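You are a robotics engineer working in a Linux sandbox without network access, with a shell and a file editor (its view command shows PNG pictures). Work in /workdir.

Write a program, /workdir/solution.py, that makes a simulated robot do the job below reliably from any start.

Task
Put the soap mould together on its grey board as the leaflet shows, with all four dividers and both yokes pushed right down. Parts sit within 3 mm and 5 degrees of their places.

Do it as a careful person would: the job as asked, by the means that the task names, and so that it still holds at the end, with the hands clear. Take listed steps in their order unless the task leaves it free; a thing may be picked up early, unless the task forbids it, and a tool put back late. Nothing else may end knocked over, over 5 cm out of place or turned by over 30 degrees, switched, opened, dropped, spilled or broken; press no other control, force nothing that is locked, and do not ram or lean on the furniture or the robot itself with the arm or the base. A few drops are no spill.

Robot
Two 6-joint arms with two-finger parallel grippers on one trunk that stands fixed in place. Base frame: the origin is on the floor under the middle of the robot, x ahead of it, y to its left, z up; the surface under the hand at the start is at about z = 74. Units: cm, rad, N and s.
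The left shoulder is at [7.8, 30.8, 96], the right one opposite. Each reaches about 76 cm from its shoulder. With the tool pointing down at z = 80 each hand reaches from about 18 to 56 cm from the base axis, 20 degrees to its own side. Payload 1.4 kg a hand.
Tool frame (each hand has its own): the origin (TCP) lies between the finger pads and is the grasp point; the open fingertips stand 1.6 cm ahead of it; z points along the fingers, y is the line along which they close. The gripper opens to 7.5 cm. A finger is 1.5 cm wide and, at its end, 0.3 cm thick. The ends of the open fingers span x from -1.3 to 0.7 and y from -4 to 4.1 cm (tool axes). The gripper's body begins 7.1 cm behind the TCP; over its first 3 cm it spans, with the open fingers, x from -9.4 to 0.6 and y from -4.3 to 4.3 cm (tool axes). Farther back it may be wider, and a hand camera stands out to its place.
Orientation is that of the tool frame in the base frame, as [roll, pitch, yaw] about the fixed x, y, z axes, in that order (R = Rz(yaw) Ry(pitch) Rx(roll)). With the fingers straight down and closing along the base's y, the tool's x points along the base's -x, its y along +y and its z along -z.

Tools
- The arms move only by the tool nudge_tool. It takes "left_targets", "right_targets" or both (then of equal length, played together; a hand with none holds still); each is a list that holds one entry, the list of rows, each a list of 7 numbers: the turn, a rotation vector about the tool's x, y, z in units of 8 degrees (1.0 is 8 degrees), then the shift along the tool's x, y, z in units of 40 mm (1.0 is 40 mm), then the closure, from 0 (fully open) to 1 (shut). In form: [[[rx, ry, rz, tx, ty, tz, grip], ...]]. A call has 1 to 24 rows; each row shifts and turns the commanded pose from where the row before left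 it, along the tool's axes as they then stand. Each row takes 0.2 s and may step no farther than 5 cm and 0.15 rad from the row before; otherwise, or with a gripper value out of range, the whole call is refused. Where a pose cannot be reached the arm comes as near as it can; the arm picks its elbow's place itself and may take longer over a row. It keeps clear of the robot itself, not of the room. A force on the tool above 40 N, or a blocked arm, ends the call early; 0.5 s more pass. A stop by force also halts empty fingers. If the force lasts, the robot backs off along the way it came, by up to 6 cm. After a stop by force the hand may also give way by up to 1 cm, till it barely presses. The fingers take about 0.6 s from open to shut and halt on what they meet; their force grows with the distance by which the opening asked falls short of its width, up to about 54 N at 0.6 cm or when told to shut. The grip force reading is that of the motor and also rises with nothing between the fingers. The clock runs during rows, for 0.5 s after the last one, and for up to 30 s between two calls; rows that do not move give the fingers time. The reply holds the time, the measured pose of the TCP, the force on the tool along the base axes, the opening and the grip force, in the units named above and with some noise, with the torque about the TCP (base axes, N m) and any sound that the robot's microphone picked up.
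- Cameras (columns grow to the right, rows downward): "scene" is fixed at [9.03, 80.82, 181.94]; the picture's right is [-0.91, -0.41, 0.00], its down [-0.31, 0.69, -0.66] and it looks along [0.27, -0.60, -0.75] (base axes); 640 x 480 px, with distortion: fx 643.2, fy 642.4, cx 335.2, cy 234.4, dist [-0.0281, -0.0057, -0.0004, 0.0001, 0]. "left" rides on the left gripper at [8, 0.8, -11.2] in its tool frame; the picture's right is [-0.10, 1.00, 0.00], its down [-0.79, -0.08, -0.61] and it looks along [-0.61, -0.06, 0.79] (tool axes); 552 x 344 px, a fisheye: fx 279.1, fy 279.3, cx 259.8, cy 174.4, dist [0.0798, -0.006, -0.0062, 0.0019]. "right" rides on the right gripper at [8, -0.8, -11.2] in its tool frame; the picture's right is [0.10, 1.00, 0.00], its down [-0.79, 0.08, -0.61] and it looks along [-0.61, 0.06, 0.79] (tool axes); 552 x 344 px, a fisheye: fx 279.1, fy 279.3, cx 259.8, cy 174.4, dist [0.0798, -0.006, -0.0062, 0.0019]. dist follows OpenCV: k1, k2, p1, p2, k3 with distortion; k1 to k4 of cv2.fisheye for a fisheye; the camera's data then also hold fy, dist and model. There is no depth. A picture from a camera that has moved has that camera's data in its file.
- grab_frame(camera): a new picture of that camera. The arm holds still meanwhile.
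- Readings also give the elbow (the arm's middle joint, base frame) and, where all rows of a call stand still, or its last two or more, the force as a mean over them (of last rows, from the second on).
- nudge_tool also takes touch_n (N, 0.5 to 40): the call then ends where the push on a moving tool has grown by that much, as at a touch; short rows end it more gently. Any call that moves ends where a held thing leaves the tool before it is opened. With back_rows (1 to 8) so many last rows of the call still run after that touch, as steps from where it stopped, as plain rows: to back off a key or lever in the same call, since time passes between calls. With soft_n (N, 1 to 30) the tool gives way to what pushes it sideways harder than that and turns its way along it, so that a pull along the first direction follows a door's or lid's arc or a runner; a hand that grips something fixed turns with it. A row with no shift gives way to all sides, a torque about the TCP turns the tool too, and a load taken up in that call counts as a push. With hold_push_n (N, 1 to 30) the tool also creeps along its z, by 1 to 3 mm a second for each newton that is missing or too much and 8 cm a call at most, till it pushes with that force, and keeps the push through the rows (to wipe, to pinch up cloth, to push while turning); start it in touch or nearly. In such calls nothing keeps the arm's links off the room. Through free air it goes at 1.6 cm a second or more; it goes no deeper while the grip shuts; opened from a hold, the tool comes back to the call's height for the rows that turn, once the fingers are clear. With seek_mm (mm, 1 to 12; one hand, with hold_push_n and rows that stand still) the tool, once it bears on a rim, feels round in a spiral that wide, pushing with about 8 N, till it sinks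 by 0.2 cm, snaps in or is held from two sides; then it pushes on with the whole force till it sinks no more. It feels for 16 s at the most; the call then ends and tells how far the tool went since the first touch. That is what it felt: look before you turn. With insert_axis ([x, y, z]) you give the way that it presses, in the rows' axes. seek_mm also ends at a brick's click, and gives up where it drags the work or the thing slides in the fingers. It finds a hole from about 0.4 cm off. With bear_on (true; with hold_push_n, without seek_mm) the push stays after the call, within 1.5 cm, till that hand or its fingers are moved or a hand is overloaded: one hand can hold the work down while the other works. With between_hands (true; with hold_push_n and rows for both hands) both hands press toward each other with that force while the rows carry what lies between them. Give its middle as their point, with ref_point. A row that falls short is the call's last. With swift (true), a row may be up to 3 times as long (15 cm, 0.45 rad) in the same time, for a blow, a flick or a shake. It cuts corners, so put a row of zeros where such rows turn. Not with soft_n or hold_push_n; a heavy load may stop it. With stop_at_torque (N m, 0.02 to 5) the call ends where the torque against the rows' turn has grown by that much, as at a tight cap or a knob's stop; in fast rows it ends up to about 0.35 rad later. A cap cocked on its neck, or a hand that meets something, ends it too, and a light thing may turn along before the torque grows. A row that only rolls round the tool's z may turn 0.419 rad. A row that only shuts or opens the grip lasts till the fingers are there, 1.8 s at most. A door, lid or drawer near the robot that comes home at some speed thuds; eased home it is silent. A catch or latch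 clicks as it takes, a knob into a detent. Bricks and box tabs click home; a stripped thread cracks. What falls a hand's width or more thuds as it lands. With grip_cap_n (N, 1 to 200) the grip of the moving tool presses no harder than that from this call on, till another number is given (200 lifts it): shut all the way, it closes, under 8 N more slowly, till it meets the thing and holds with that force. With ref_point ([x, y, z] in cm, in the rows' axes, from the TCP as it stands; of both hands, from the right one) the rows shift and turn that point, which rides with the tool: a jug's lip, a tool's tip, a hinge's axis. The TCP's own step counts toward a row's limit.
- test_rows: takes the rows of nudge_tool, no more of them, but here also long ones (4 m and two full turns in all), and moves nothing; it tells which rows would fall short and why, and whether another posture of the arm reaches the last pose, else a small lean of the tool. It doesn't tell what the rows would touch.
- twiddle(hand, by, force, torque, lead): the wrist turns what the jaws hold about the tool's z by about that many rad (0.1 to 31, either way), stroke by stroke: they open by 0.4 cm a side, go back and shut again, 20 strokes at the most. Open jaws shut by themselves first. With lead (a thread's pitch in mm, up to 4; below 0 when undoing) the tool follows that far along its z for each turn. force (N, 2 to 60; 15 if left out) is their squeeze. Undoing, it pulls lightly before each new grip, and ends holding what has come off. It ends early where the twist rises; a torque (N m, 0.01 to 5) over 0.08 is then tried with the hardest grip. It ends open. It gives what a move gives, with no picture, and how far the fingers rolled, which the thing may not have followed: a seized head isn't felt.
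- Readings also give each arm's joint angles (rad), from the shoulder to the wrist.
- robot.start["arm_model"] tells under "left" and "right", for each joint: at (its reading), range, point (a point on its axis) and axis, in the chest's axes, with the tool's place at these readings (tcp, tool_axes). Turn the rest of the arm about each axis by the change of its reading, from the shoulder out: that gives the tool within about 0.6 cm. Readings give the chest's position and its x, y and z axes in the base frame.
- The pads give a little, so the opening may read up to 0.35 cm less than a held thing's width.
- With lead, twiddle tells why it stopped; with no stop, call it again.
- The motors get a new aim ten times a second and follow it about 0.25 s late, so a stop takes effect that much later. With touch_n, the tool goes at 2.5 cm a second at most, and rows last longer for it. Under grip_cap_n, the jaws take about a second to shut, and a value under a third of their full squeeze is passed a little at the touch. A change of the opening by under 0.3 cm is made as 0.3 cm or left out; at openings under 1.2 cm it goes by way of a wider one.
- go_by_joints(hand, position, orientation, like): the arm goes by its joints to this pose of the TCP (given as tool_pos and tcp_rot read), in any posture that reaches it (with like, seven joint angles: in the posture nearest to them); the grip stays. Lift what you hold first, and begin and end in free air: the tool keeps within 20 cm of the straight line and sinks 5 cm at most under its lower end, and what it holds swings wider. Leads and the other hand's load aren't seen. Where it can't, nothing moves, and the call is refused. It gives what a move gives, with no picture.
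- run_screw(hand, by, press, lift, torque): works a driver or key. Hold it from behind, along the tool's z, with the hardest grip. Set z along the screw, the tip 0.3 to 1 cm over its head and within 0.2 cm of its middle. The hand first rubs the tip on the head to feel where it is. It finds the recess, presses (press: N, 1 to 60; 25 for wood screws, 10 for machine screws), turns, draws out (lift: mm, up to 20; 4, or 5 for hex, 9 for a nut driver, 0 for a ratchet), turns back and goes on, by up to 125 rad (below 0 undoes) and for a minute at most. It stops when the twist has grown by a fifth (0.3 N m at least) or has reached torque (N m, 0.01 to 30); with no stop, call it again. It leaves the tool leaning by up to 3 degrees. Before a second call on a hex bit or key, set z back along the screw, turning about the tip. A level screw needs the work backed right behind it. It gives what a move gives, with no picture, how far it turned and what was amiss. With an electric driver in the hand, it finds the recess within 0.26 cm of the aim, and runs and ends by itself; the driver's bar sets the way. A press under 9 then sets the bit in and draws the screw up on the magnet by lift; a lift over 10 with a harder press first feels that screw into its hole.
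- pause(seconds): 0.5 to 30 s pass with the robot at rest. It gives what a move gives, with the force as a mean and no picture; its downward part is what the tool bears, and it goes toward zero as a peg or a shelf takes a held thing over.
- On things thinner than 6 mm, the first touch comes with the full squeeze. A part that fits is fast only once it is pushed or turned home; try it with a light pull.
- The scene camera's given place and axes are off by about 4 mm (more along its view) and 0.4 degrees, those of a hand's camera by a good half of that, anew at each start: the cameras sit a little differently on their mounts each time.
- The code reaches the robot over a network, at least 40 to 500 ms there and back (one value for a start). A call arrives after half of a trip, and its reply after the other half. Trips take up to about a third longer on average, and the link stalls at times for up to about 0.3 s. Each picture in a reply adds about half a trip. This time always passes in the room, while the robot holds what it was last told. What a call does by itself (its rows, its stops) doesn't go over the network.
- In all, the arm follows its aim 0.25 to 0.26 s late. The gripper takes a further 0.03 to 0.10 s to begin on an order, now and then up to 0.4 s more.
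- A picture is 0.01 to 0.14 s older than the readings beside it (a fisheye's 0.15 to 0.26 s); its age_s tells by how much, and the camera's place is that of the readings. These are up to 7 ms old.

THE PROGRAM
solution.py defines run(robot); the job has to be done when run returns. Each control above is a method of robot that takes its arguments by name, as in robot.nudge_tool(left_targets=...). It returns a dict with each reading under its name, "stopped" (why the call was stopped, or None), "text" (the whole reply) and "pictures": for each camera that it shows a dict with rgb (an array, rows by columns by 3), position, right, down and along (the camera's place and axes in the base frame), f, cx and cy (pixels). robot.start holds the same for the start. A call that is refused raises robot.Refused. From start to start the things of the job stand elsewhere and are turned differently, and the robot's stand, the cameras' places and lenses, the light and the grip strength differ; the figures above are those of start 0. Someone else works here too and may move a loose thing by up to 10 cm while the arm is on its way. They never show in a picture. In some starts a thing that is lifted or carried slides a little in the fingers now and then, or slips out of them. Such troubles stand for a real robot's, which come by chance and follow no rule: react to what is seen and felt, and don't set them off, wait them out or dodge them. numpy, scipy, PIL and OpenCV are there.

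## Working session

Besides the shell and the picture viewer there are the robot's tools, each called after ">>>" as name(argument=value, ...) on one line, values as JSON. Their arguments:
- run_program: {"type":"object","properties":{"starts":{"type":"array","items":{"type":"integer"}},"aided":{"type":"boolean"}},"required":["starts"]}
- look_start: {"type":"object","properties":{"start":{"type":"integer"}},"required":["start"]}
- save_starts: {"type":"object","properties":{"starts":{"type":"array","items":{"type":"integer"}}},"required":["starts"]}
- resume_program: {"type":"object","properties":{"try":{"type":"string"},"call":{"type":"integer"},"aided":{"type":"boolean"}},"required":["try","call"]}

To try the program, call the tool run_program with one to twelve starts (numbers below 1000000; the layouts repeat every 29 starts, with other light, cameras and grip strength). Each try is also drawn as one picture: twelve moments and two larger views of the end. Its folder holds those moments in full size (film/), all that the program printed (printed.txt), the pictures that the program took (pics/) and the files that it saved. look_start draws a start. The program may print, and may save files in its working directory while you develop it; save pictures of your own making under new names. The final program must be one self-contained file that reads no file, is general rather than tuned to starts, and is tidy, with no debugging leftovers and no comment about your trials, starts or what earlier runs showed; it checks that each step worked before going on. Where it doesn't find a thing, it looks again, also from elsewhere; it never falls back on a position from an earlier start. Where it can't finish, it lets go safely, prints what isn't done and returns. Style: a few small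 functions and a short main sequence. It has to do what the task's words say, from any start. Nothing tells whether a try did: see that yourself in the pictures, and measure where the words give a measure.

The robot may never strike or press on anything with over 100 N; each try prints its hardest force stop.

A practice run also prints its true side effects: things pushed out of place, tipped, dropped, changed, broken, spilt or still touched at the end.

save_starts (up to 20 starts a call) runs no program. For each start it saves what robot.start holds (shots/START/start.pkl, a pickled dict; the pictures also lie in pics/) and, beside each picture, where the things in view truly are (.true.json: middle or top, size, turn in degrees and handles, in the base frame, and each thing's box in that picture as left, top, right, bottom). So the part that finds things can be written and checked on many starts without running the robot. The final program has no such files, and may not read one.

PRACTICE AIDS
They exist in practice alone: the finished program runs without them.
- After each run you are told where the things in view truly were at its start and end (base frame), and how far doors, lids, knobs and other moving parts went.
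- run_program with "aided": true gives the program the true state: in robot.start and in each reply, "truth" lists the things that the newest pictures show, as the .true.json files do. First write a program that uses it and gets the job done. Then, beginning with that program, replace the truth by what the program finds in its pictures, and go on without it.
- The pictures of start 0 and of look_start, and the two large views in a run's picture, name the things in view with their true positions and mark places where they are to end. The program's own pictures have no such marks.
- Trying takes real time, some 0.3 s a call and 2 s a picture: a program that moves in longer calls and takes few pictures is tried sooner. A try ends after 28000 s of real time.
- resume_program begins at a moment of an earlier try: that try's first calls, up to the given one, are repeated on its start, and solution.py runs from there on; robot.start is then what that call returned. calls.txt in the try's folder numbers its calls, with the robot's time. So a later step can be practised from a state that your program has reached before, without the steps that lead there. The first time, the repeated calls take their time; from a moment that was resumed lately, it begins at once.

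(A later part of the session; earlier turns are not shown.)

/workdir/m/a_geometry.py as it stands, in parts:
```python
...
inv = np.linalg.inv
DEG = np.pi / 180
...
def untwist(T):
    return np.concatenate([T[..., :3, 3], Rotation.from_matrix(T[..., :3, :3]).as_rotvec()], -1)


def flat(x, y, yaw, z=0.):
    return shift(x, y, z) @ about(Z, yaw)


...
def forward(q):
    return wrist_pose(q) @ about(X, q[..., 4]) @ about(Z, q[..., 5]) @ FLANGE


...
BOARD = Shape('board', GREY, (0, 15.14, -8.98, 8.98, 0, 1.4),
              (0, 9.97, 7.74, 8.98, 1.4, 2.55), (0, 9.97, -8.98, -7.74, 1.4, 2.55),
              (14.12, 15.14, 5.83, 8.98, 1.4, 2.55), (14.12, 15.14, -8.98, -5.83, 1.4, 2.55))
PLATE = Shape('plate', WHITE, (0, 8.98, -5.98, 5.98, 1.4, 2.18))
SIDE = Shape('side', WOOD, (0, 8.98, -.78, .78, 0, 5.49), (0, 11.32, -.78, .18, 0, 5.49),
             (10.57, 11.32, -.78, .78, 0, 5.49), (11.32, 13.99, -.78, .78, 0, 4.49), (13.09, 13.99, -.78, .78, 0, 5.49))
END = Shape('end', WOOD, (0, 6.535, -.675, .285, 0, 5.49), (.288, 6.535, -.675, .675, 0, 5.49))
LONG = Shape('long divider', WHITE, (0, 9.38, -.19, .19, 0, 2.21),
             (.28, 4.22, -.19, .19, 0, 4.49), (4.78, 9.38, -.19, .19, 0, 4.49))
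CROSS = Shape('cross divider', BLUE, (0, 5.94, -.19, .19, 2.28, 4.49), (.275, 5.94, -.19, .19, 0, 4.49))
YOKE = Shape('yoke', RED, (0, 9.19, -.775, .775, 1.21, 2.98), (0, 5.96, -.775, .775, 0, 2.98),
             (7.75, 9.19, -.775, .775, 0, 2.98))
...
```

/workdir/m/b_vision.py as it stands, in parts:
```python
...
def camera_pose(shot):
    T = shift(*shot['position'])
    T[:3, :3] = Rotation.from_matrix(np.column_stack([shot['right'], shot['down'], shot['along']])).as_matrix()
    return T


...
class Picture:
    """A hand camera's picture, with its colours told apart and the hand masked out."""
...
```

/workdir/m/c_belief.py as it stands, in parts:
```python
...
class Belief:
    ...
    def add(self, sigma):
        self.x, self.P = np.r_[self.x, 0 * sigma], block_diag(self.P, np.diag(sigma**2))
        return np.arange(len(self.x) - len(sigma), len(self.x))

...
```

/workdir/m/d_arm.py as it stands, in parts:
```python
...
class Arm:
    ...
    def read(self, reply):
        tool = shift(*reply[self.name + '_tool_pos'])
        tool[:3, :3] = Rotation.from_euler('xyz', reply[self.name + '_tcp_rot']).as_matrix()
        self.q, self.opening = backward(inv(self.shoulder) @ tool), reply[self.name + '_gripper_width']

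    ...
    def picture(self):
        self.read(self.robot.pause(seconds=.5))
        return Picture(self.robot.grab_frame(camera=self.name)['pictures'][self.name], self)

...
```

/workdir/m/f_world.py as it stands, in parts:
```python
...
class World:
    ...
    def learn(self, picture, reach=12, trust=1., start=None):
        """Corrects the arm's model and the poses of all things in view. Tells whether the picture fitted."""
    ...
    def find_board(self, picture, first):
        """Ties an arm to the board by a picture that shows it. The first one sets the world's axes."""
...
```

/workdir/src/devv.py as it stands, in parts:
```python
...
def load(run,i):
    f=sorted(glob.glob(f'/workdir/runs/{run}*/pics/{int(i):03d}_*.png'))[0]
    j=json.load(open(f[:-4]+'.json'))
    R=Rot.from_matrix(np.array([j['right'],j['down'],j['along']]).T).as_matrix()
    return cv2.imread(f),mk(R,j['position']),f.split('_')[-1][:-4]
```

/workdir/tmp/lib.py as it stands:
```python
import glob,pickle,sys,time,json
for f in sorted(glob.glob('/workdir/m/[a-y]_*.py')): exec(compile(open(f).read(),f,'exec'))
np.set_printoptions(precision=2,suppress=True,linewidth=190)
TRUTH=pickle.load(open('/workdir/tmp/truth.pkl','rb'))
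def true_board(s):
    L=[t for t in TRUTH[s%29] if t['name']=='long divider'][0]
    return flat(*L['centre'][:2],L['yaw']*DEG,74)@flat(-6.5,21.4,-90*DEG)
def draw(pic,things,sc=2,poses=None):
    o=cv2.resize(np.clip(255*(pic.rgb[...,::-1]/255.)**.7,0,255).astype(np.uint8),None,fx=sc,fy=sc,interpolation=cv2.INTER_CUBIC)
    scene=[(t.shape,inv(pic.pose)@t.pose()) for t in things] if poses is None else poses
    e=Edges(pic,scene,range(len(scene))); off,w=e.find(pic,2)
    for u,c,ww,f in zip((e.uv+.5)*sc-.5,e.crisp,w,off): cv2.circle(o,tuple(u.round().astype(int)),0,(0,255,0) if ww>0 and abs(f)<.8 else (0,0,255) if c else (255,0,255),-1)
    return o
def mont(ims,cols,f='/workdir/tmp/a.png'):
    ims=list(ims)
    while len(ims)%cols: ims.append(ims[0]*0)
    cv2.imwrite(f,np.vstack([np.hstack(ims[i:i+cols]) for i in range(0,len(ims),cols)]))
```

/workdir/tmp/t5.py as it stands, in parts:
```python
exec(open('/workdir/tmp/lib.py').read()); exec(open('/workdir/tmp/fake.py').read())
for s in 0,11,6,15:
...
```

>>> run_program(starts=[0,2,6,11,13,15,18,23,24,25,26,28], aided=true)

```text
start 0: the program ran to its end; ended at 70 s after 42 calls; force stops 0; side effects: none; picture: runs/010_start0/film.png
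truly, at the start (base frame, cm): mould side middle [46.1, 12.3, 76.8], turned 2.0 degrees; mould end middle [45.9, -23.4, 76.7], turned 84.0 degrees; yoke middle [44.7, 33.8, 75.5], turned -57.0 degrees; mould side middle [63.6, 22.4, 76.8], turned 8.0 degrees; mould end middle [43.5, -34.4, 76.7], turned -176.0 degrees; yoke middle [36.7, -6.4, 75.5], turned 19.0 degrees; long divider middle [57.0, -28.3, 76.9], turned 0.0 degrees; cross divider middle [57.0, -32.1, 76.9], turned -90.0 degrees; cross divider middle [57.0, -35.9, 76.9], turned -90.0 degrees; cross divider middle [57.0, -39.7, 76.9], turned -90.0 degrees; red coupling middle [35.7, 43.9, 74.9], turned 180.0 degrees; yellow coupling middle [40.7, 43.9, 74.9], turned 180.0 degrees; green coupling middle [45.7, 43.9, 74.9], turned 180.0 degrees; blue coupling middle [50.3, 43.9, 74.9], turned -180.0 degrees; scent can middle [63.7, 38.0, 83.0], turned -90.0 degrees; colour can middle [63.7, 51.0, 83.0], turned -90.0 degrees
truly, at the end (base frame, cm): mould side middle [46.1, 12.3, 76.8], turned 2.0 degrees; mould end middle [45.9, -23.4, 76.7], turned 84.0 degrees; yoke middle [44.7, 33.8, 75.5], turned -57.0 degrees; mould side middle [63.6, 22.4, 76.8], turned 8.0 degrees; mould end middle [43.5, -34.4, 76.7], turned -176.0 degrees; yoke middle [36.7, -6.4, 75.5], turned 19.0 degrees; long divider middle [57.0, -28.3, 76.9], turned 0.0 degrees; cross divider middle [57.0, -32.1, 76.9], turned -90.0 degrees; cross divider middle [57.0, -35.9, 76.9], turned -90.0 degrees; cross divider middle [57.0, -39.7, 76.9], turned -90.0 degrees; scent can middle [63.7, 38.0, 83.0], turned -90.0 degrees; blue coupling middle [50.3, 43.9, 74.9], turned -180.0 degrees; green coupling middle [45.7, 43.9, 74.9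], turned 180.0 degrees; yellow coupling middle [40.7, 43.9, 74.9], turned 180.0 degrees; leaflet middle [72.6, -5.0, 88.7], turned -90.0 degrees; red coupling middle [35.7, 43.9, 74.9], turned 180.0 degrees
12
[-0.25  0.67  1.02  1.28 -0.21 -0.84] [-0.26  0.69  1.02  1.27 -0.22 -0.85]
[-0.25  0.68  1.02  1.28 -0.21 -0.85] [-0.25  0.67  1.02  1.28 -0.21 -0.84]
calls 42 pictures 13 cpu 3

start 2: the program ran to its end; ended at 61 s after 42 calls; force stops 0; side effects: none; picture: runs/010_start2/film.png
truly, at the start (base frame, cm): mould side middle [46.6, 33.4, 76.8], turned -7.0 degrees; mould end middle [31.0, -30.7, 76.7], turned -164.0 degrees; yoke middle [44.5, 28.5, 75.5], turned -90.0 degrees; mould side middle [42.2, 19.6, 76.8], turned -160.0 degrees; mould end middle [38.2, -34.5, 76.7], turned 13.0 degrees; yoke middle [32.8, -1.7, 75.5], turned 0.0 degrees; long divider middle [52.0, -23.3, 76.9], turned 0.0 degrees; cross divider middle [52.0, -27.1, 76.9], turned -90.0 degrees; cross divider middle [52.0, -30.9, 76.9], turned -90.0 degrees; cross divider middle [52.0, -34.7, 76.9], turned -90.0 degrees; leaflet middle [67.6, 0.0, 88.7], turned -90.0 degrees
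truly, at the end (base frame, cm): mould side middle [46.6, 33.4, 76.8], turned -7.0 degrees; mould end middle [31.0, -30.7, 76.7], turned -164.0 degrees; yoke middle [44.5, 28.5, 75.5], turned -90.0 degrees; mould side middle [42.2, 19.6, 76.8], turned -160.0 degrees; mould end middle [38.2, -34.5, 76.7], turned 13.0 degrees; yoke middle [32.8, -1.7, 75.5], turned 0.0 degrees; long divider middle [52.0, -23.3, 76.9], turned 0.0 degrees; cross divider middle [52.0, -27.1, 76.9], turned -90.0 degrees; cross divider middle [52.0, -30.9, 76.9], turned -90.0 degrees; cross divider middle [52.0, -34.7, 76.9], turned -90.0 degrees; scent can middle [58.7, 43.0, 83.0], turned -90.0 degrees; leaflet middle [67.6, 0.0, 88.7], turned -90.0 degrees; blue coupling middle [45.3, 48.9, 74.9], turned -180.0 degrees; green coupling middle [40.7, 48.9, 74.9], turned 180.0 degrees; yellow coupling middle [35.7, 48.9, 74.9], turned 180.0 degrees; red coupling middle [30.7, 48.9, 74.9], turned 180.0 degrees
12
[-0.3   0.65  1.01  1.44 -0.03 -0.75] [-0.31  0.66  1.01  1.44 -0.04 -0.76]
[-0.3   0.65  1.01  1.44 -0.03 -0.75] [-0.3   0.65  1.01  1.44 -0.03 -0.75]
calls 42 pictures 13 cpu 3

start 6: the program ran to its end; ended at 56 s after 35 calls; force stops 0; side effects: none; picture: runs/010_start6/film.png
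truly, at the start (base frame, cm): mould side middle [52.3, -17.3, 76.8], turned -44.0 degrees; mould end middle [11.5, -61.2, 76.7], turned -142.0 degrees; yoke middle [67.2, -11.0, 75.5], turned -36.0 degrees; mould side middle [55.9, -15.6, 76.8], turned 135.0 degrees; mould end middle [9.3, -48.3, 76.7], turned 60.0 degrees; yoke middle [32.9, -15.7, 75.5], turned 148.0 degrees; long divider middle [27.4, -53.3, 76.9], turned -45.0 degrees; cross divider middle [24.7, -55.9, 76.9], turned -135.0 degrees; cross divider middle [22.0, -58.6, 76.9], turned -135.0 degrees; cross divider middle [19.3, -61.3, 76.9], turned -135.0 degrees; leaflet middle [54.9, -48.3, 88.7], turned -136.0 degrees; red coupling middle [63.3, 12.8, 74.9], turned 135.0 degrees
truly, at the end (base frame, cm): mould side middle [52.3, -17.3, 76.8], turned -44.0 degrees; mould end middle [11.5, -61.2, 76.7], turned -142.0 degrees; yoke middle [67.2, -11.0, 75.5], turned -36.0 degrees; mould side middle [55.9, -15.6, 76.8], turned 135.0 degrees; mould end middle [9.3, -48.3, 76.7], turned 60.0 degrees; yoke middle [32.9, -15.7, 75.5], turned 148.0 degrees; long divider middle [27.4, -53.3, 76.9], turned -45.0 degrees; cross divider middle [24.7, -55.9, 76.9], turned -135.0 degrees; cross divider middle [22.0, -58.6, 76.9], turned -135.0 degrees; cross divider middle [19.3, -61.3, 76.9], turned -135.0 degrees; leaflet middle [54.9, -48.3, 88.7], turned -136.0 degrees; scent can middle [79.0, -11.2, 83.0], turned -135.0 degrees; green coupling middle [70.4, 5.8, 74.9], turned 135.0 degrees; blue coupling middle [73.7, 2.5, 74.9], turned 135.0 degrees; yellow coupling middle [66.8, 9.3, 74.9], turned 135.0 degrees; red coupling middle [63.3, 12.8, 74.9], turned 135.0 degrees
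10
[ 0.26 -0.1   1.8   1.44 -0.    0.  ] [ 0.27 -0.11  1.81  1.43 -0.01  0.01]
[ 0.26 -0.1   1.8   1.44 -0.    0.  ] [ 0.26 -0.1   1.8   1.44 -0.    0.  ]
calls 35 pictures 11 cpu 2

start 11: the program ran to its end; ended at 63 s after 42 calls; force stops 0; side effects: none; picture: runs/010_start11/film.png
truly, at the start (base frame, cm): mould side middle [34.4, 16.1, 76.8], turned 169.0 degrees; mould end middle [26.2, -33.8, 76.7], turned -3.0 degrees; yoke middle [31.4, 35.6, 75.5], turned -102.0 degrees; mould side middle [31.0, 25.3, 76.8], turned 179.0 degrees; mould end middle [32.5, -34.5, 76.7], turned -13.0 degrees; yoke middle [21.0, -5.4, 75.5], turned -25.0 degrees; long divider middle [42.0, -23.3, 76.9], turned 0.0 degrees; cross divider middle [42.0, -27.1, 76.9], turned -90.0 degrees; cross divider middle [42.0, -30.9, 76.9], turned -90.0 degrees; cross divider middle [42.0, -34.7, 76.9], turned -90.0 degrees; leaflet middle [57.6, 0.0, 88.7], turned -90.0 degrees; scent can middle [48.7, 43.0, 83.0], turned -90.0 degrees; green coupling middle [30.7, 48.9, 74.9], turned 180.0 degrees; blue coupling middle [35.3, 48.9, 74.9], turned -180.0 degrees
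truly, at the end (base frame, cm): mould side middle [34.4, 16.1, 76.8], turned 169.0 degrees; mould end middle [26.2, -33.8, 76.7], turned -3.0 degrees; yoke middle [31.4, 35.6, 75.5], turned -102.0 degrees; mould side middle [31.0, 25.3, 76.8], turned 179.0 degrees; mould end middle [32.5, -34.5, 76.7], turned -13.0 degrees; yoke middle [21.0, -5.4, 75.5], turned -25.0 degrees; long divider middle [42.0, -23.3, 76.9], turned 0.0 degrees; cross divider middle [42.0, -27.1, 76.9], turned -90.0 degrees; cross divider middle [42.0, -30.9, 76.9], turned -90.0 degrees; cross divider middle [42.0, -34.7, 76.9], turned -90.0 degrees; leaflet middle [57.6, 0.0, 88.7], turned -90.0 degrees; scent can middle [48.7, 43.0, 83.0], turned -90.0 degrees; blue coupling middle [35.3, 48.9, 74.9], turned -180.0 degrees; green coupling middle [30.7, 48.9, 74.9], turned 180.0 degrees; yellow coupling middle [25.7, 48.9, 74.9], turned 180.0 degrees; red coupling middle [20.7, 48.9, 74.9], turned 180.0 degrees
12
[-0.45  0.38  1.41  1.38  0.08 -0.64] [-0.46  0.36  1.42  1.37  0.08 -0.65]
[-0.45  0.38  1.41  1.38  0.08 -0.64] [-0.45  0.38  1.41  1.38  0.08 -0.64]
calls 42 pictures 13 cpu 3

start 13: the program ran to its end; ended at 62 s after 42 calls; force stops 0; side effects: none; picture: runs/010_start13/film.png
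truly, at the start (base frame, cm): mould side middle [50.3, 14.7, 76.8], turned -1.0 degrees; mould end middle [34.7, -27.9, 76.7], turned 160.0 degrees; yoke middle [41.5, 30.9, 75.5], turned -127.0 degrees; mould side middle [50.5, 18.5, 76.8], turned 180.0 degrees; mould end middle [45.8, -39.1, 76.7], turned 4.0 degrees; yoke middle [34.6, -8.2, 75.5], turned -158.0 degrees; long divider middle [57.0, -28.3, 76.9], turned 0.0 degrees; cross divider middle [57.0, -32.1, 76.9], turned -90.0 degrees; cross divider middle [57.0, -35.9, 76.9], turned -90.0 degrees; cross divider middle [57.0, -39.7, 76.9], turned -90.0 degrees; red coupling middle [35.7, 43.9, 74.9], turned 180.0 degrees; yellow coupling middle [40.7, 43.9, 74.9], turned 180.0 degrees; green coupling middle [45.7, 43.9, 74.9], turned 180.0 degrees; blue coupling middle [50.3, 43.9, 74.9], turned -180.0 degrees; scent can middle [63.7, 38.0, 83.0], turned -90.0 degrees; colour can middle [63.7, 51.0, 83.0], turned -90.0 degrees
truly, at the end (base frame, cm): mould side middle [50.3, 14.7, 76.8], turned -1.0 degrees; mould end middle [34.7, -27.9, 76.7], turned 160.0 degrees; yoke middle [41.5, 30.9, 75.5], turned -127.0 degrees; mould side middle [50.5, 18.5, 76.8], turned 180.0 degrees; mould end middle [45.8, -39.1, 76.7], turned 4.0 degrees; yoke middle [34.6, -8.2, 75.5], turned -158.0 degrees; long divider middle [57.0, -28.3, 76.9], turned 0.0 degrees; cross divider middle [57.0, -32.1, 76.9], turned -90.0 degrees; cross divider middle [57.0, -35.9, 76.9], turned -90.0 degrees; cross divider middle [57.0, -39.7, 76.9], turned -90.0 degrees; scent can middle [63.7, 38.0, 83.0], turned -90.0 degrees; blue coupling middle [50.3, 43.9, 74.9], turned -180.0 degrees; green coupling middle [45.7, 43.9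, 74.9], turned 180.0 degrees; yellow coupling middle [40.7, 43.9, 74.9], turned 180.0 degrees; leaflet middle [72.6, -5.0, 88.7], turned -90.0 degrees; red coupling middle [35.7, 43.9, 74.9], turned 180.0 degrees
12
[-0.25  0.66  1.04  1.26 -0.21 -0.8 ] [-0.25  0.63  1.06  1.24 -0.22 -0.81]
[-0.25  0.66  1.04  1.25 -0.21 -0.8 ] [-0.25  0.66  1.04  1.26 -0.21 -0.8 ]
calls 42 pictures 13 cpu 3

start 15: the program ran to its end; ended at 65 s after 42 calls; force stops 0; side effects: none; picture: runs/010_start15/film.png
truly, at the start (base frame, cm): mould side middle [57.2, -9.1, 76.8], turned -96.0 degrees; mould end middle [34.8, -28.8, 76.7], turned 6.0 degrees; yoke middle [34.7, 26.6, 75.5], turned 141.0 degrees; mould side middle [42.7, 15.6, 76.8], turned -176.0 degrees; mould end middle [29.3, -42.4, 76.7], turned 171.0 degrees; yoke middle [29.0, -3.8, 75.5], turned -180.0 degrees; long divider middle [52.0, -33.3, 76.9], turned 0.0 degrees; cross divider middle [52.0, -37.1, 76.9], turned -90.0 degrees; cross divider middle [52.0, -40.9, 76.9], turned -90.0 degrees; cross divider middle [52.0, -44.7, 76.9], turned -90.0 degrees; red coupling middle [30.7, 38.9, 74.9], turned 180.0 degrees; yellow coupling middle [35.7, 38.9, 74.9], turned 180.0 degrees; green coupling middle [40.7, 38.9, 74.9], turned 180.0 degrees; blue coupling middle [45.3, 38.9, 74.9], turned -180.0 degrees; scent can middle [58.7, 33.0, 83.0], turned -90.0 degrees; colour can middle [58.7, 46.0, 83.0], turned -90.0 degrees
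truly, at the end (base frame, cm): mould side middle [57.2, -9.1, 76.8], turned -96.0 degrees; mould end middle [34.8, -28.8, 76.7], turned 6.0 degrees; yoke middle [34.7, 26.6, 75.5], turned 141.0 degrees; mould side middle [42.7, 15.6, 76.8], turned -176.0 degrees; mould end middle [29.3, -42.4, 76.7], turned 171.0 degrees; yoke middle [29.0, -3.8, 75.5], turned -180.0 degrees; long divider middle [52.0, -33.3, 76.9], turned 0.0 degrees; cross divider middle [52.0, -37.1, 76.9], turned -90.0 degrees; cross divider middle [52.0, -40.9, 76.9], turned -90.0 degrees; cross divider middle [52.0, -44.7, 76.9], turned -90.0 degrees; scent can middle [58.7, 33.0, 83.0], turned -90.0 degrees; leaflet middle [67.6, -10.0, 88.7], turned -90.0 degrees; blue coupling middle [45.3, 38.9, 74.9], turned -180.0 degrees; green coupling middle [40.7, 38.9, 74.9], turned 180.0 degrees; yellow coupling middle [35.7, 38.9, 74.9], turned 180.0 degrees; red coupling middle [30.7, 38.9, 74.9], turned 180.0 degrees
12
[-0.44  0.69  0.95  1.4  -0.12 -0.79] [-0.44  0.68  0.95  1.4  -0.13 -0.79]
[-0.43  0.69  0.96  1.39 -0.12 -0.79] [-0.44  0.69  0.95  1.4  -0.12 -0.79]
calls 42 pictures 13 cpu 3

start 18: the program ran to its end; ended at 62 s after 42 calls; force stops 0; side effects: none; picture: runs/010_start18/film.png
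truly, at the start (base frame, cm): mould side middle [45.5, 14.0, 76.8], turned 3.0 degrees; mould end middle [33.9, -29.9, 76.7], turned -42.0 degrees; yoke middle [34.1, 29.0, 75.5], turned 42.0 degrees; mould side middle [45.5, 18.5, 76.8], turned 180.0 degrees; mould end middle [56.1, -18.0, 76.7], turned 179.0 degrees; yoke middle [31.1, 0.7, 75.5], turned 163.0 degrees; long divider middle [52.0, -28.3, 76.9], turned 0.0 degrees; cross divider middle [52.0, -32.1, 76.9], turned -90.0 degrees; cross divider middle [52.0, -35.9, 76.9], turned -90.0 degrees; cross divider middle [52.0, -39.7, 76.9], turned -90.0 degrees; leaflet middle [68.1, -0.5, 88.7], turned -90.0 degrees; red coupling middle [30.7, 43.9, 74.9], turned 180.0 degrees; yellow coupling middle [35.7, 43.9, 74.9], turned 180.0 degrees
truly, at the end (base frame, cm): mould side middle [45.5, 14.0, 76.8], turned 3.0 degrees; mould end middle [33.9, -29.9, 76.7], turned -42.0 degrees; yoke middle [34.1, 29.0, 75.5], turned 42.0 degrees; mould side middle [45.5, 18.5, 76.8], turned 180.0 degrees; mould end middle [56.1, -18.0, 76.7], turned 179.0 degrees; yoke middle [31.1, 0.7, 75.5], turned 163.0 degrees; long divider middle [52.0, -28.3, 76.9], turned 0.0 degrees; cross divider middle [52.0, -32.1, 76.9], turned -90.0 degrees; cross divider middle [52.0, -35.9, 76.9], turned -90.0 degrees; cross divider middle [52.0, -39.7, 76.9], turned -90.0 degrees; scent can middle [58.7, 38.0, 83.0], turned -90.0 degrees; leaflet middle [68.1, -0.5, 88.7], turned -90.0 degrees; blue coupling middle [45.3, 43.9, 74.9], turned -180.0 degrees; green coupling middle [40.7, 43.9, 74.9], turned 180.0 degrees; yellow coupling middle [35.7, 43.9, 74.9], turned 180.0 degrees; red coupling middle [30.7, 43.9, 74.9], turned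 180.0 degrees
12
[-0.34  0.57  1.17  1.29 -0.11 -0.73] [-0.35  0.56  1.16  1.28 -0.11 -0.74]
[-0.34  0.57  1.17  1.28 -0.1  -0.73] [-0.34  0.57  1.17  1.29 -0.11 -0.73]
calls 42 pictures 13 cpu 3

start 23: the program ran to its end; ended at 63 s after 38 calls; force stops 0; side effects: none; picture: runs/010_start23/film.png
truly, at the start (base frame, cm): mould side middle [53.6, -22.0, 76.8], turned -38.0 degrees; mould end middle [19.2, -50.6, 76.7], turned 137.0 degrees; yoke middle [67.7, -11.1, 75.5], turned 129.0 degrees; mould side middle [57.4, -18.7, 76.8], turned 136.0 degrees; mould end middle [9.1, -56.4, 76.7], turned -152.0 degrees; yoke middle [26.7, -32.1, 75.5], turned -37.0 degrees; long divider middle [30.9, -56.8, 76.9], turned -45.0 degrees; cross divider middle [28.2, -59.5, 76.9], turned -135.0 degrees; cross divider middle [25.5, -62.2, 76.9], turned -135.0 degrees; cross divider middle [22.8, -64.8, 76.9], turned -135.0 degrees; leaflet middle [58.4, -51.3, 88.7], turned -135.0 degrees
truly, at the end (base frame, cm): mould side middle [53.6, -22.0, 76.8], turned -38.0 degrees; mould end middle [19.2, -50.6, 76.7], turned 137.0 degrees; yoke middle [67.7, -11.1, 75.5], turned 129.0 degrees; mould side middle [57.4, -18.7, 76.8], turned 136.0 degrees; mould end middle [9.1, -56.4, 76.7], turned -152.0 degrees; yoke middle [26.7, -32.1, 75.5], turned -37.0 degrees; long divider middle [30.9, -56.8, 76.9], turned -45.0 degrees; cross divider middle [28.2, -59.5, 76.9], turned -135.0 degrees; cross divider middle [25.5, -62.2, 76.9], turned -135.0 degrees; cross divider middle [22.8, -64.8, 76.9], turned -135.0 degrees; leaflet middle [58.4, -51.3, 88.7], turned -135.0 degrees; scent can middle [82.6, -14.7, 83.0], turned -135.0 degrees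; green coupling middle [73.9, 2.2, 74.9], turned 135.0 degrees; blue coupling middle [77.2, -1.0, 74.9], turned 135.0 degrees; yellow coupling middle [70.4, 5.8, 74.9], turned 135.0 degrees; red coupling middle [66.8, 9.3, 74.9], turned 135.0 degrees
11
[ 0.25 -0.1   1.8   1.44  0.01  0.01] [ 0.27 -0.11  1.81  1.45  0.01 -0.01]
[ 0.26 -0.1   1.8   1.45  0.01  0.  ] [ 0.25 -0.1   1.8   1.44  0.01  0.01]
calls 38 pictures 12 cpu 2

start 24: the program ran to its end; ended at 60 s after 42 calls; force stops 0; side effects: none; picture: runs/010_start24/film.png
truly, at the start (base frame, cm): mould side middle [53.9, 22.9, 76.8], turned -1.0 degrees; mould end middle [42.9, -39.1, 76.7], turned -36.0 degrees; yoke middle [63.0, 27.5, 75.5], turned -97.0 degrees; mould side middle [47.8, 14.5, 76.8], turned -180.0 degrees; mould end middle [32.2, -25.4, 76.7], turned -177.0 degrees; yoke middle [34.6, -1.4, 75.5], turned -158.0 degrees; long divider middle [57.0, -28.3, 76.9], turned 0.0 degrees; cross divider middle [57.0, -32.1, 76.9], turned -90.0 degrees; cross divider middle [57.0, -35.9, 76.9], turned -90.0 degrees; cross divider middle [57.0, -39.7, 76.9], turned -90.0 degrees; red coupling middle [35.7, 43.9, 74.9], turned 180.0 degrees; yellow coupling middle [40.7, 43.9, 74.9], turned 180.0 degrees; green coupling middle [45.7, 43.9, 74.9], turned 180.0 degrees; blue coupling middle [50.3, 43.9, 74.9], turned -180.0 degrees; scent can middle [63.7, 38.0, 83.0], turned -90.0 degrees; colour can middle [63.7, 51.0, 83.0], turned -90.0 degrees
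truly, at the end (base frame, cm): mould side middle [53.9, 22.9, 76.8], turned -1.0 degrees; mould end middle [42.9, -39.1, 76.7], turned -36.0 degrees; yoke middle [63.0, 27.5, 75.5], turned -97.0 degrees; mould side middle [47.8, 14.5, 76.8], turned -180.0 degrees; mould end middle [32.2, -25.4, 76.7], turned -177.0 degrees; yoke middle [34.6, -1.4, 75.5], turned -158.0 degrees; long divider middle [57.0, -28.3, 76.9], turned 0.0 degrees; cross divider middle [57.0, -32.1, 76.9], turned -90.0 degrees; cross divider middle [57.0, -35.9, 76.9], turned -90.0 degrees; cross divider middle [57.0, -39.7, 76.9], turned -90.0 degrees; scent can middle [63.7, 38.0, 83.0], turned -90.0 degrees; blue coupling middle [50.3, 43.9, 74.9], turned -180.0 degrees; green coupling middle [45.7, 43.9, 74.9], turned 180.0 degrees; leaflet middle [72.5, -2.8, 88.7], turned -90.0 degrees; yellow coupling middle [40.7, 43.9, 74.9], turned 180.0 degrees; red coupling middle [35.7, 43.9, 74.9], turned 180.0 degrees
12
[-0.26  0.68  1.02  1.28 -0.18 -0.83] [-0.26  0.69  1.02  1.27 -0.19 -0.84]
[-0.26  0.68  1.02  1.28 -0.18 -0.83] [-0.26  0.68  1.02  1.28 -0.18 -0.83]
calls 42 pictures 13 cpu 3

start 25: the program ran to its end; ended at 62 s after 42 calls; force stops 0; side effects: none; picture: runs/010_start25/film.png
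truly, at the start (base frame, cm): mould side middle [45.1, 12.2, 76.8], turned -3.0 degrees; mould end middle [35.8, -36.9, 76.7], turned -144.0 degrees; yoke middle [37.1, 31.6, 75.5], turned 61.0 degrees; mould side middle [41.7, 16.4, 76.8], turned 179.0 degrees; mould end middle [56.6, -7.6, 76.7], turned 9.0 degrees; yoke middle [33.8, -19.4, 75.5], turned 9.0 degrees; long divider middle [52.0, -28.3, 76.9], turned 0.0 degrees; cross divider middle [52.0, -32.1, 76.9], turned -90.0 degrees; cross divider middle [52.0, -35.9, 76.9], turned -90.0 degrees; cross divider middle [52.0, -39.7, 76.9], turned -90.0 degrees; leaflet middle [67.6, -5.0, 88.7], turned -90.0 degrees; red coupling middle [30.7, 43.9, 74.9], turned 180.0 degrees; yellow coupling middle [35.7, 43.9, 74.9], turned 180.0 degrees; scent can middle [58.7, 38.0, 83.0], turned -90.0 degrees; green coupling middle [40.7, 43.9, 74.9], turned 180.0 degrees; blue coupling middle [45.3, 43.9, 74.9], turned -180.0 degrees
truly, at the end (base frame, cm): mould side middle [45.1, 12.2, 76.8], turned -3.0 degrees; mould end middle [35.8, -36.9, 76.7], turned -144.0 degrees; yoke middle [37.1, 31.6, 75.5], turned 61.0 degrees; mould side middle [41.7, 16.4, 76.8], turned 179.0 degrees; mould end middle [56.6, -7.6, 76.7], turned 9.0 degrees; yoke middle [33.8, -19.4, 75.5], turned 9.0 degrees; long divider middle [52.0, -28.3, 76.9], turned 0.0 degrees; cross divider middle [52.0, -32.1, 76.9], turned -90.0 degrees; cross divider middle [52.0, -35.9, 76.9], turned -90.0 degrees; cross divider middle [52.0, -39.7, 76.9], turned -90.0 degrees; scent can middle [58.7, 38.0, 83.0], turned -90.0 degrees; leaflet middle [67.6, -5.0, 88.7], turned -90.0 degrees; blue coupling middle [45.3, 43.9, 74.9], turned -180.0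 degrees; green coupling middle [40.7, 43.9, 74.9], turned 180.0 degrees; yellow coupling middle [35.7, 43.9, 74.9], turned 180.0 degrees; red coupling middle [30.7, 43.9, 74.9], turned 180.0 degrees
12
[-0.4   0.69  0.93  1.43 -0.04 -0.74] [-0.41  0.67  0.94  1.44 -0.05 -0.75]
[-0.4   0.69  0.93  1.43 -0.04 -0.74] [-0.4   0.69  0.93  1.43 -0.04 -0.74]
calls 42 pictures 13 cpu 3

start 26: the program ran to its end; ended at 62 s after 42 calls; force stops 0; side effects: none; picture: runs/010_start26/film.png
truly, at the start (base frame, cm): mould side middle [31.0, 11.9, 76.8], turned 6.0 degrees; mould end middle [38.7, -44.3, 76.7], turned 92.0 degrees; yoke middle [33.0, 24.7, 75.5], turned -96.0 degrees; mould side middle [31.5, 17.5, 76.8], turned 1.0 degrees; mould end middle [21.6, -28.5, 76.7], turned -8.0 degrees; yoke middle [20.9, -5.0, 75.5], turned -19.0 degrees; long divider middle [42.0, -28.3, 76.9], turned 0.0 degrees; cross divider middle [42.0, -32.1, 76.9], turned -90.0 degrees; cross divider middle [42.0, -35.9, 76.9], turned -90.0 degrees; cross divider middle [42.0, -39.7, 76.9], turned -90.0 degrees; leaflet middle [55.2, -0.2, 88.7], turned -88.0 degrees; scent can middle [48.7, 38.0, 83.0], turned -90.0 degrees
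truly, at the end (base frame, cm): mould side middle [31.0, 11.9, 76.8], turned 6.0 degrees; mould end middle [38.7, -44.3, 76.7], turned 92.0 degrees; yoke middle [33.0, 24.7, 75.5], turned -96.0 degrees; mould side middle [31.5, 17.5, 76.8], turned 1.0 degrees; mould end middle [21.6, -28.5, 76.7], turned -8.0 degrees; yoke middle [20.9, -5.0, 75.5], turned -19.0 degrees; long divider middle [42.0, -28.3, 76.9], turned 0.0 degrees; cross divider middle [42.0, -32.1, 76.9], turned -90.0 degrees; cross divider middle [42.0, -35.9, 76.9], turned -90.0 degrees; cross divider middle [42.0, -39.7, 76.9], turned -90.0 degrees; leaflet middle [55.2, -0.2, 88.7], turned -88.0 degrees; scent can middle [48.7, 38.0, 83.0], turned -90.0 degrees; blue coupling middle [35.3, 43.9, 74.9], turned -180.0 degrees; green coupling middle [30.7, 43.9, 74.9], turned 180.0 degrees; yellow coupling middle [25.7, 43.9, 74.9], turned 180.0 degrees; red coupling middle [20.7, 43.9, 74.9], turned 180.0 degrees
12
[-0.58  0.41  1.36  1.35  0.02 -0.73] [-0.58  0.4   1.36  1.34  0.03 -0.74]
[-0.58  0.41  1.36  1.35  0.02 -0.73] [-0.58  0.41  1.36  1.35  0.02 -0.73]
calls 42 pictures 13 cpu 3

start 28: the program ran to its end; ended at 61 s after 42 calls; force stops 0; side effects: none; picture: runs/010_start28/film.png
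truly, at the start (base frame, cm): mould side middle [40.7, 22.0, 76.8], turned 158.0 degrees; mould end middle [29.8, -32.5, 76.7], turned 135.0 degrees; yoke middle [39.3, 39.1, 75.5], turned -96.0 degrees; mould side middle [52.6, 30.8, 76.8], turned 0.0 degrees; mould end middle [39.7, -26.1, 76.7], turned 2.0 degrees; yoke middle [30.1, 2.5, 75.5], turned -5.0 degrees; long divider middle [52.0, -23.3, 76.9], turned 0.0 degrees; cross divider middle [52.0, -27.1, 76.9], turned -90.0 degrees; cross divider middle [52.0, -30.9, 76.9], turned -90.0 degrees; cross divider middle [52.0, -34.7, 76.9], turned -90.0 degrees; leaflet middle [64.0, 0.4, 88.7], turned -87.0 degrees; red coupling middle [30.7, 48.9, 74.9], turned 180.0 degrees; yellow coupling middle [35.7, 48.9, 74.9], turned 180.0 degrees; scent can middle [58.7, 43.0, 83.0], turned -90.0 degrees
truly, at the end (base frame, cm): mould side middle [40.7, 22.0, 76.8], turned 158.0 degrees; mould end middle [29.8, -32.5, 76.7], turned 135.0 degrees; yoke middle [39.3, 39.1, 75.5], turned -96.0 degrees; mould side middle [52.6, 30.8, 76.8], turned 0.0 degrees; mould end middle [39.7, -26.1, 76.7], turned 2.0 degrees; yoke middle [30.1, 2.5, 75.5], turned -5.0 degrees; long divider middle [52.0, -23.3, 76.9], turned 0.0 degrees; cross divider middle [52.0, -27.1, 76.9], turned -90.0 degrees; cross divider middle [52.0, -30.9, 76.9], turned -90.0 degrees; cross divider middle [52.0, -34.7, 76.9], turned -90.0 degrees; leaflet middle [64.0, 0.4, 88.7], turned -87.0 degrees; scent can middle [58.7, 43.0, 83.0], turned -90.0 degrees; blue coupling middle [45.3, 48.9, 74.9], turned -180.0 degrees; green coupling middle [40.7, 48.9, 74.9], turned 180.0 degrees; yellow coupling middle [35.7, 48.9, 74.9], turned 180.0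 degrees; red coupling middle [30.7, 48.9, 74.9], turned 180.0 degrees
12
[-0.32  0.56  1.15  1.3  -0.02 -0.75] [-0.32  0.54  1.16  1.29 -0.04 -0.75]
[-0.32  0.56  1.16  1.3  -0.02 -0.75] [-0.32  0.56  1.15  1.3  -0.02 -0.75]
calls 42 pictures 13 cpu 3
```

```bash
cd /workdir; ls runs; df -h /workdir | tail -1
```

```text
002_start1
004_start1
005_start11
006_start11
007_start11
008_start11
009_start11
010_start0
010_start11
010_start13
010_start15
010_start18
010_start2
010_start23
010_start24
010_start25
010_start26
010_start28
010_start6
/dev/vda        252G  1.7G   80G   3% /
```

```bash
cd /workdir; cat >> tmp/lib.py <<'E'
def shots_of(run):
    d=glob.glob(f'/workdir/runs/{run}')[0]; st,L=pickle.load(open(d+'/log.pkl','rb')); fs=[f for f in sorted(glob.glob(d+'/pics/*.png'),key=lambda f:int(f.split('/')[-1].split('_')[0])) if '/000_' not in f]
    out=[]; last=st
    for n,k,r in L:
        if n=='grab_frame':
            f=fs[len(out)]; r['pictures'][k['camera']]['rgb']=cv2.imread(f)[...,::-1].copy(); out.append((k['camera'],last,r,f))
        elif 'right_tool_pos' in r: last=r
    return st,out,L
def replay_survey(run,n=99):
    st,S,L=shots_of(run)
    class R: start=st
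    w=World(R); P=[]; seen=set()
    for h,last,r,f in S[:n]:
        a=[a for a in w.arms if a.name==h][0]; a.read(last); p=Picture(r['pictures'][h],a); p.shot=r['pictures'][h]
        if h not in seen:
            ok=w.find_board(p,not seen); seen.add(h)
        else: ok=w.learn(p,20,.01)
        p.ok=ok; p.stat=[(int(t.shown),round(float(t.match),2)) for t in w.board]; P.append(p)
    return w,P
KIND={'mould side':(SIDE,180),'mould end':(END,90),'yoke':(YOKE,90),'long divider':(LONG,0),'cross divider':(CROSS,90)}
def true_parts(s,truth=None):
    B=inv(true_board(s)); return [(KIND[t['name']][0],B@flat(*t['centre'][:2],(t['yaw']+KIND[t['name']][1])*DEG,t['foot_top_z'][0])) for t in truth or TRUTH[s%29] if t['name'] in KIND]
E
cat > tmp/t6.py <<'E'
exec(open('/workdir/tmp/lib.py').read())
for s in map(int,sys.argv[1:]):
    t=time.time(); w,P=replay_survey(f'010_start{s}')
    print(s,round(time.time()-t,1),[(p.arm.name[0],int(p.ok),p.stat[0],p.stat[1][1]) for p in P])
    for p in P: p.ok=w.learn(p,6); p.stat=[(int(t.shown),round(float(t.match),2)) for t in w.board]
    print('   ',[(p.arm.name[0],int(p.ok),p.stat[0],p.stat[1][1]) for p in P])
    for a in w.arms: x=w.belief.x; print('   ',x[a.offsets]/DEG,x[a.sag]/DEG,x[a.footing][:3],x[a.footing][3:]/DEG,x[a.mounting][:3],x[a.mounting][3:]/DEG)
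    print('   dcam',np.std([untwist(inv(p.arm.shoulder@forward(p.q)@p.arm.mount)@camera_pose(p.shot)) for p in P if p.arm.name=='right'],0)*[10,10,10,57,57,57])
tp=true_parts(s)
mont([draw(p,None,1,[(BOARD,inv(p.pose)),(PLATE,inv(p.pose))]+[(k,inv(p.pose)@T) for k,T in tp]) for p in P[:12]],3)
E
python3 tmp/t6.py 0 6 26 13
```

```text
0 2.5 [('r', 1, (590, 0.72), 0.9), ('r', 1, (614, 0.69), 0.9), ('r', 1, (481, 0.66), 0.74), ('r', 1, (653, 0.49), 0.74), ('r', 1, (183, 0.92), 0.78), ('r', 1, (505, 0.61), 0.57), ('r', 1, (379, 0.73), 1.0), ('l', 1, (556, 0.75), 0.75), ('l', 1, (522, 0.7), 0.66), ('l', 1, (324, 0.8), 0.58), ('l', 1, (167, 0.8), 1.0), ('l', 1, (416, 0.75), 0.99), ('l', 1, (561, 0.53), 0.56)]
    [('r', 1, (604, 0.72), 0.92), ('r', 1, (617, 0.69), 0.9), ('r', 1, (459, 0.65), 0.77), ('r', 1, (721, 0.64), 0.72), ('r', 1, (169, 0.89), 0.78), ('r', 1, (531, 0.71), 0.79), ('r', 1, (368, 0.74), 1.0), ('l', 1, (554, 0.75), 0.75), ('l', 1, (509, 0.69), 0.74), ('l', 1, (322, 0.78), 0.58), ('l', 1, (164, 0.81), 1.0), ('l', 1, (417, 0.75), 0.98), ('l', 1, (549, 0.63), 0.94)]
    [ 1.   -0.56 -1.57 -3.2  -1.53 -2.44] [ 1.17 -0.17] [-0.54  0.44 -1.08] [-0.15 -0.09  0.17] [ 0.02  0.06 -0.08] [-0.2  -0.06 -0.03]
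    [ 1.33  0.3  -1.87  1.57  0.87  2.67] [ 0.44 -0.2 ] [ 0.17 -0.34 -0.58] [ 0.33 -0.3   0.17] [ 0.08  0.03 -0.  ] [ 0.05  0.03 -0.04]
   dcam [0.48 0.15 0.15 0.05 0.02 0.04]
6 1.6 [('r', 1, (358, 0.46), 0.58), ('r', 1, (508, 0.79), 1.0), ('r', 1, (503, 0.67), 0.98), ('r', 1, (461, 0.74), 0.77), ('r', 0, (36, 0.78), 0.0), ('r', 1, (516, 0.74), 0.83), ('r', 1, (349, 0.62), 1.0), ('r', 1, (543, 0.69), 0.8), ('r', 0, (0, 0.0), 0.0), ('r', 0, (0, 0.0), 0.0), ('r', 1, (379, 0.72), 1.0)]
    [('r', 1, (267, 0.82), 0.8), ('r', 1, (508, 0.78), 1.0), ('r', 1, (511, 0.65), 0.98), ('r', 1, (446, 0.72), 0.77), ('r', 0, (33, 0.48), 0.0), ('r', 1, (510, 0.74), 0.83), ('r', 1, (350, 0.58), 1.0), ('r', 1, (549, 0.66), 0.79), ('r', 0, (0, 0.0), 0.0), ('r', 0, (0, 0.0), 0.0), ('r', 1, (379, 0.72), 1.0)]
    [ 0.09  0.42 -0.83 -1.31  1.57  0.56] [ 0.88 -0.09] [-0.09  0.18 -0.32] [ 0.12 -0.87 -0.01] [-0.32  0.03 -0.07] [-0.08 -0.18 -0.  ]
    [0. 0. 0. 0. 0. 0.] [0. 0.] [0. 0. 0.] [0. 0. 0.] [0. 0. 0.] [0. 0. 0.]
   dcam [0.29 0.35 0.32 0.05 0.04 0.04]
26 2.3 [('r', 1, (600, 0.64), 0.88), ('r', 1, (577, 0.67), 0.82), ('r', 1, (472, 0.59), 0.98), ('r', 1, (673, 0.84), 0.66), ('r', 1, (114, 0.7), 0.0), ('r', 1, (481, 0.44), 0.84), ('r', 1, (350, 0.55), 1.0), ('l', 1, (568, 0.71), 0.77), ('l', 1, (410, 0.74), 0.68), ('l', 1, (350, 0.71), 0.59), ('l', 1, (208, 0.67), 0.91), ('l', 1, (250, 0.66), 0.88), ('l', 1, (334, 0.6), 0.75)]
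    [('r', 1, (592, 0.64), 0.85), ('r', 1, (580, 0.66), 0.82), ('r', 1, (469, 0.59), 0.98), ('r', 1, (676, 0.83), 0.66), ('r', 1, (137, 0.71), 0.0), ('r', 1, (459, 0.71), 0.83), ('r', 1, (348, 0.58), 1.0), ('l', 1, (618, 0.73), 0.77), ('l', 1, (427, 0.72), 0.67), ('l', 1, (358, 0.72), 0.59), ('l', 1, (207, 0.66), 0.89), ('l', 1, (248, 0.58), 0.85), ('l', 1, (335, 0.63), 0.75)]
    [ 0.57 -0.63 -0.05 -3.17  1.15  1.32] [ 0.85 -0.04] [-0.49  0.07 -0.43] [-0.25  0.07  0.1 ] [-0.12  0.23  0.19] [-0.21 -0.06 -0.01]
    [ 2.2   0.22  2.74 -0.38 -1.76  3.48] [0.98 0.04] [ 0.34 -0.03  0.72] [ 0.72 -1.01  0.35] [ 0.2   0.07 -0.11] [-0.11  0.15  0.  ]
   dcam [0.28 0.47 0.36 0.03 0.05 0.04]
13 2.4 [('r', 1, (512, 0.84), 0.64), ('r', 1, (542, 0.68), 1.0), ('r', 1, (478, 0.88), 0.77), ('r', 1, (665, 0.84), 0.67), ('r', 1, (150, 0.81), 0.67), ('r', 1, (647, 0.75), 0.84), ('r', 1, (405, 0.73), 1.0), ('l', 1, (645, 0.71), 0.84), ('l', 1, (518, 0.69), 0.75), ('l', 1, (339, 0.88), 0.68), ('l', 1, (154, 0.77), 1.0), ('l', 1, (353, 0.74), 1.0), ('l', 1, (557, 0.76), 1.0)]
    [('r', 1, (496, 0.83), 0.64), ('r', 1, (545, 0.67), 1.0), ('r', 1, (472, 0.84), 0.78), ('r', 1, (670, 0.82), 0.67), ('r', 1, (150, 0.82), 0.67), ('r', 1, (650, 0.78), 0.84), ('r', 1, (410, 0.73), 1.0), ('l', 1, (632, 0.78), 0.81), ('l', 1, (526, 0.71), 0.78), ('l', 1, (334, 0.84), 0.67), ('l', 1, (162, 0.8), 1.0), ('l', 1, (346, 0.73), 1.0), ('l', 1, (548, 0.76), 1.0)]
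    [-0.47 -0.54 -0.72  3.41 -1.06  2.27] [ 0.9  -0.36] [ 0.23  0.49 -1.44] [ 0.26 -0.66 -0.09] [0.14 0.09 0.11] [-0.07  0.03 -0.06]
    [-0.52  0.83  0.17  0.32  1.01 -0.02] [0.59 0.08] [ 0.03 -0.22  0.12] [ 0.14 -0.83 -0.09] [-0.01 -0.11 -0.33] [0.24 0.11 0.09]
   dcam [0.32 0.22 0.28 0.04 0.04 0.04]
```

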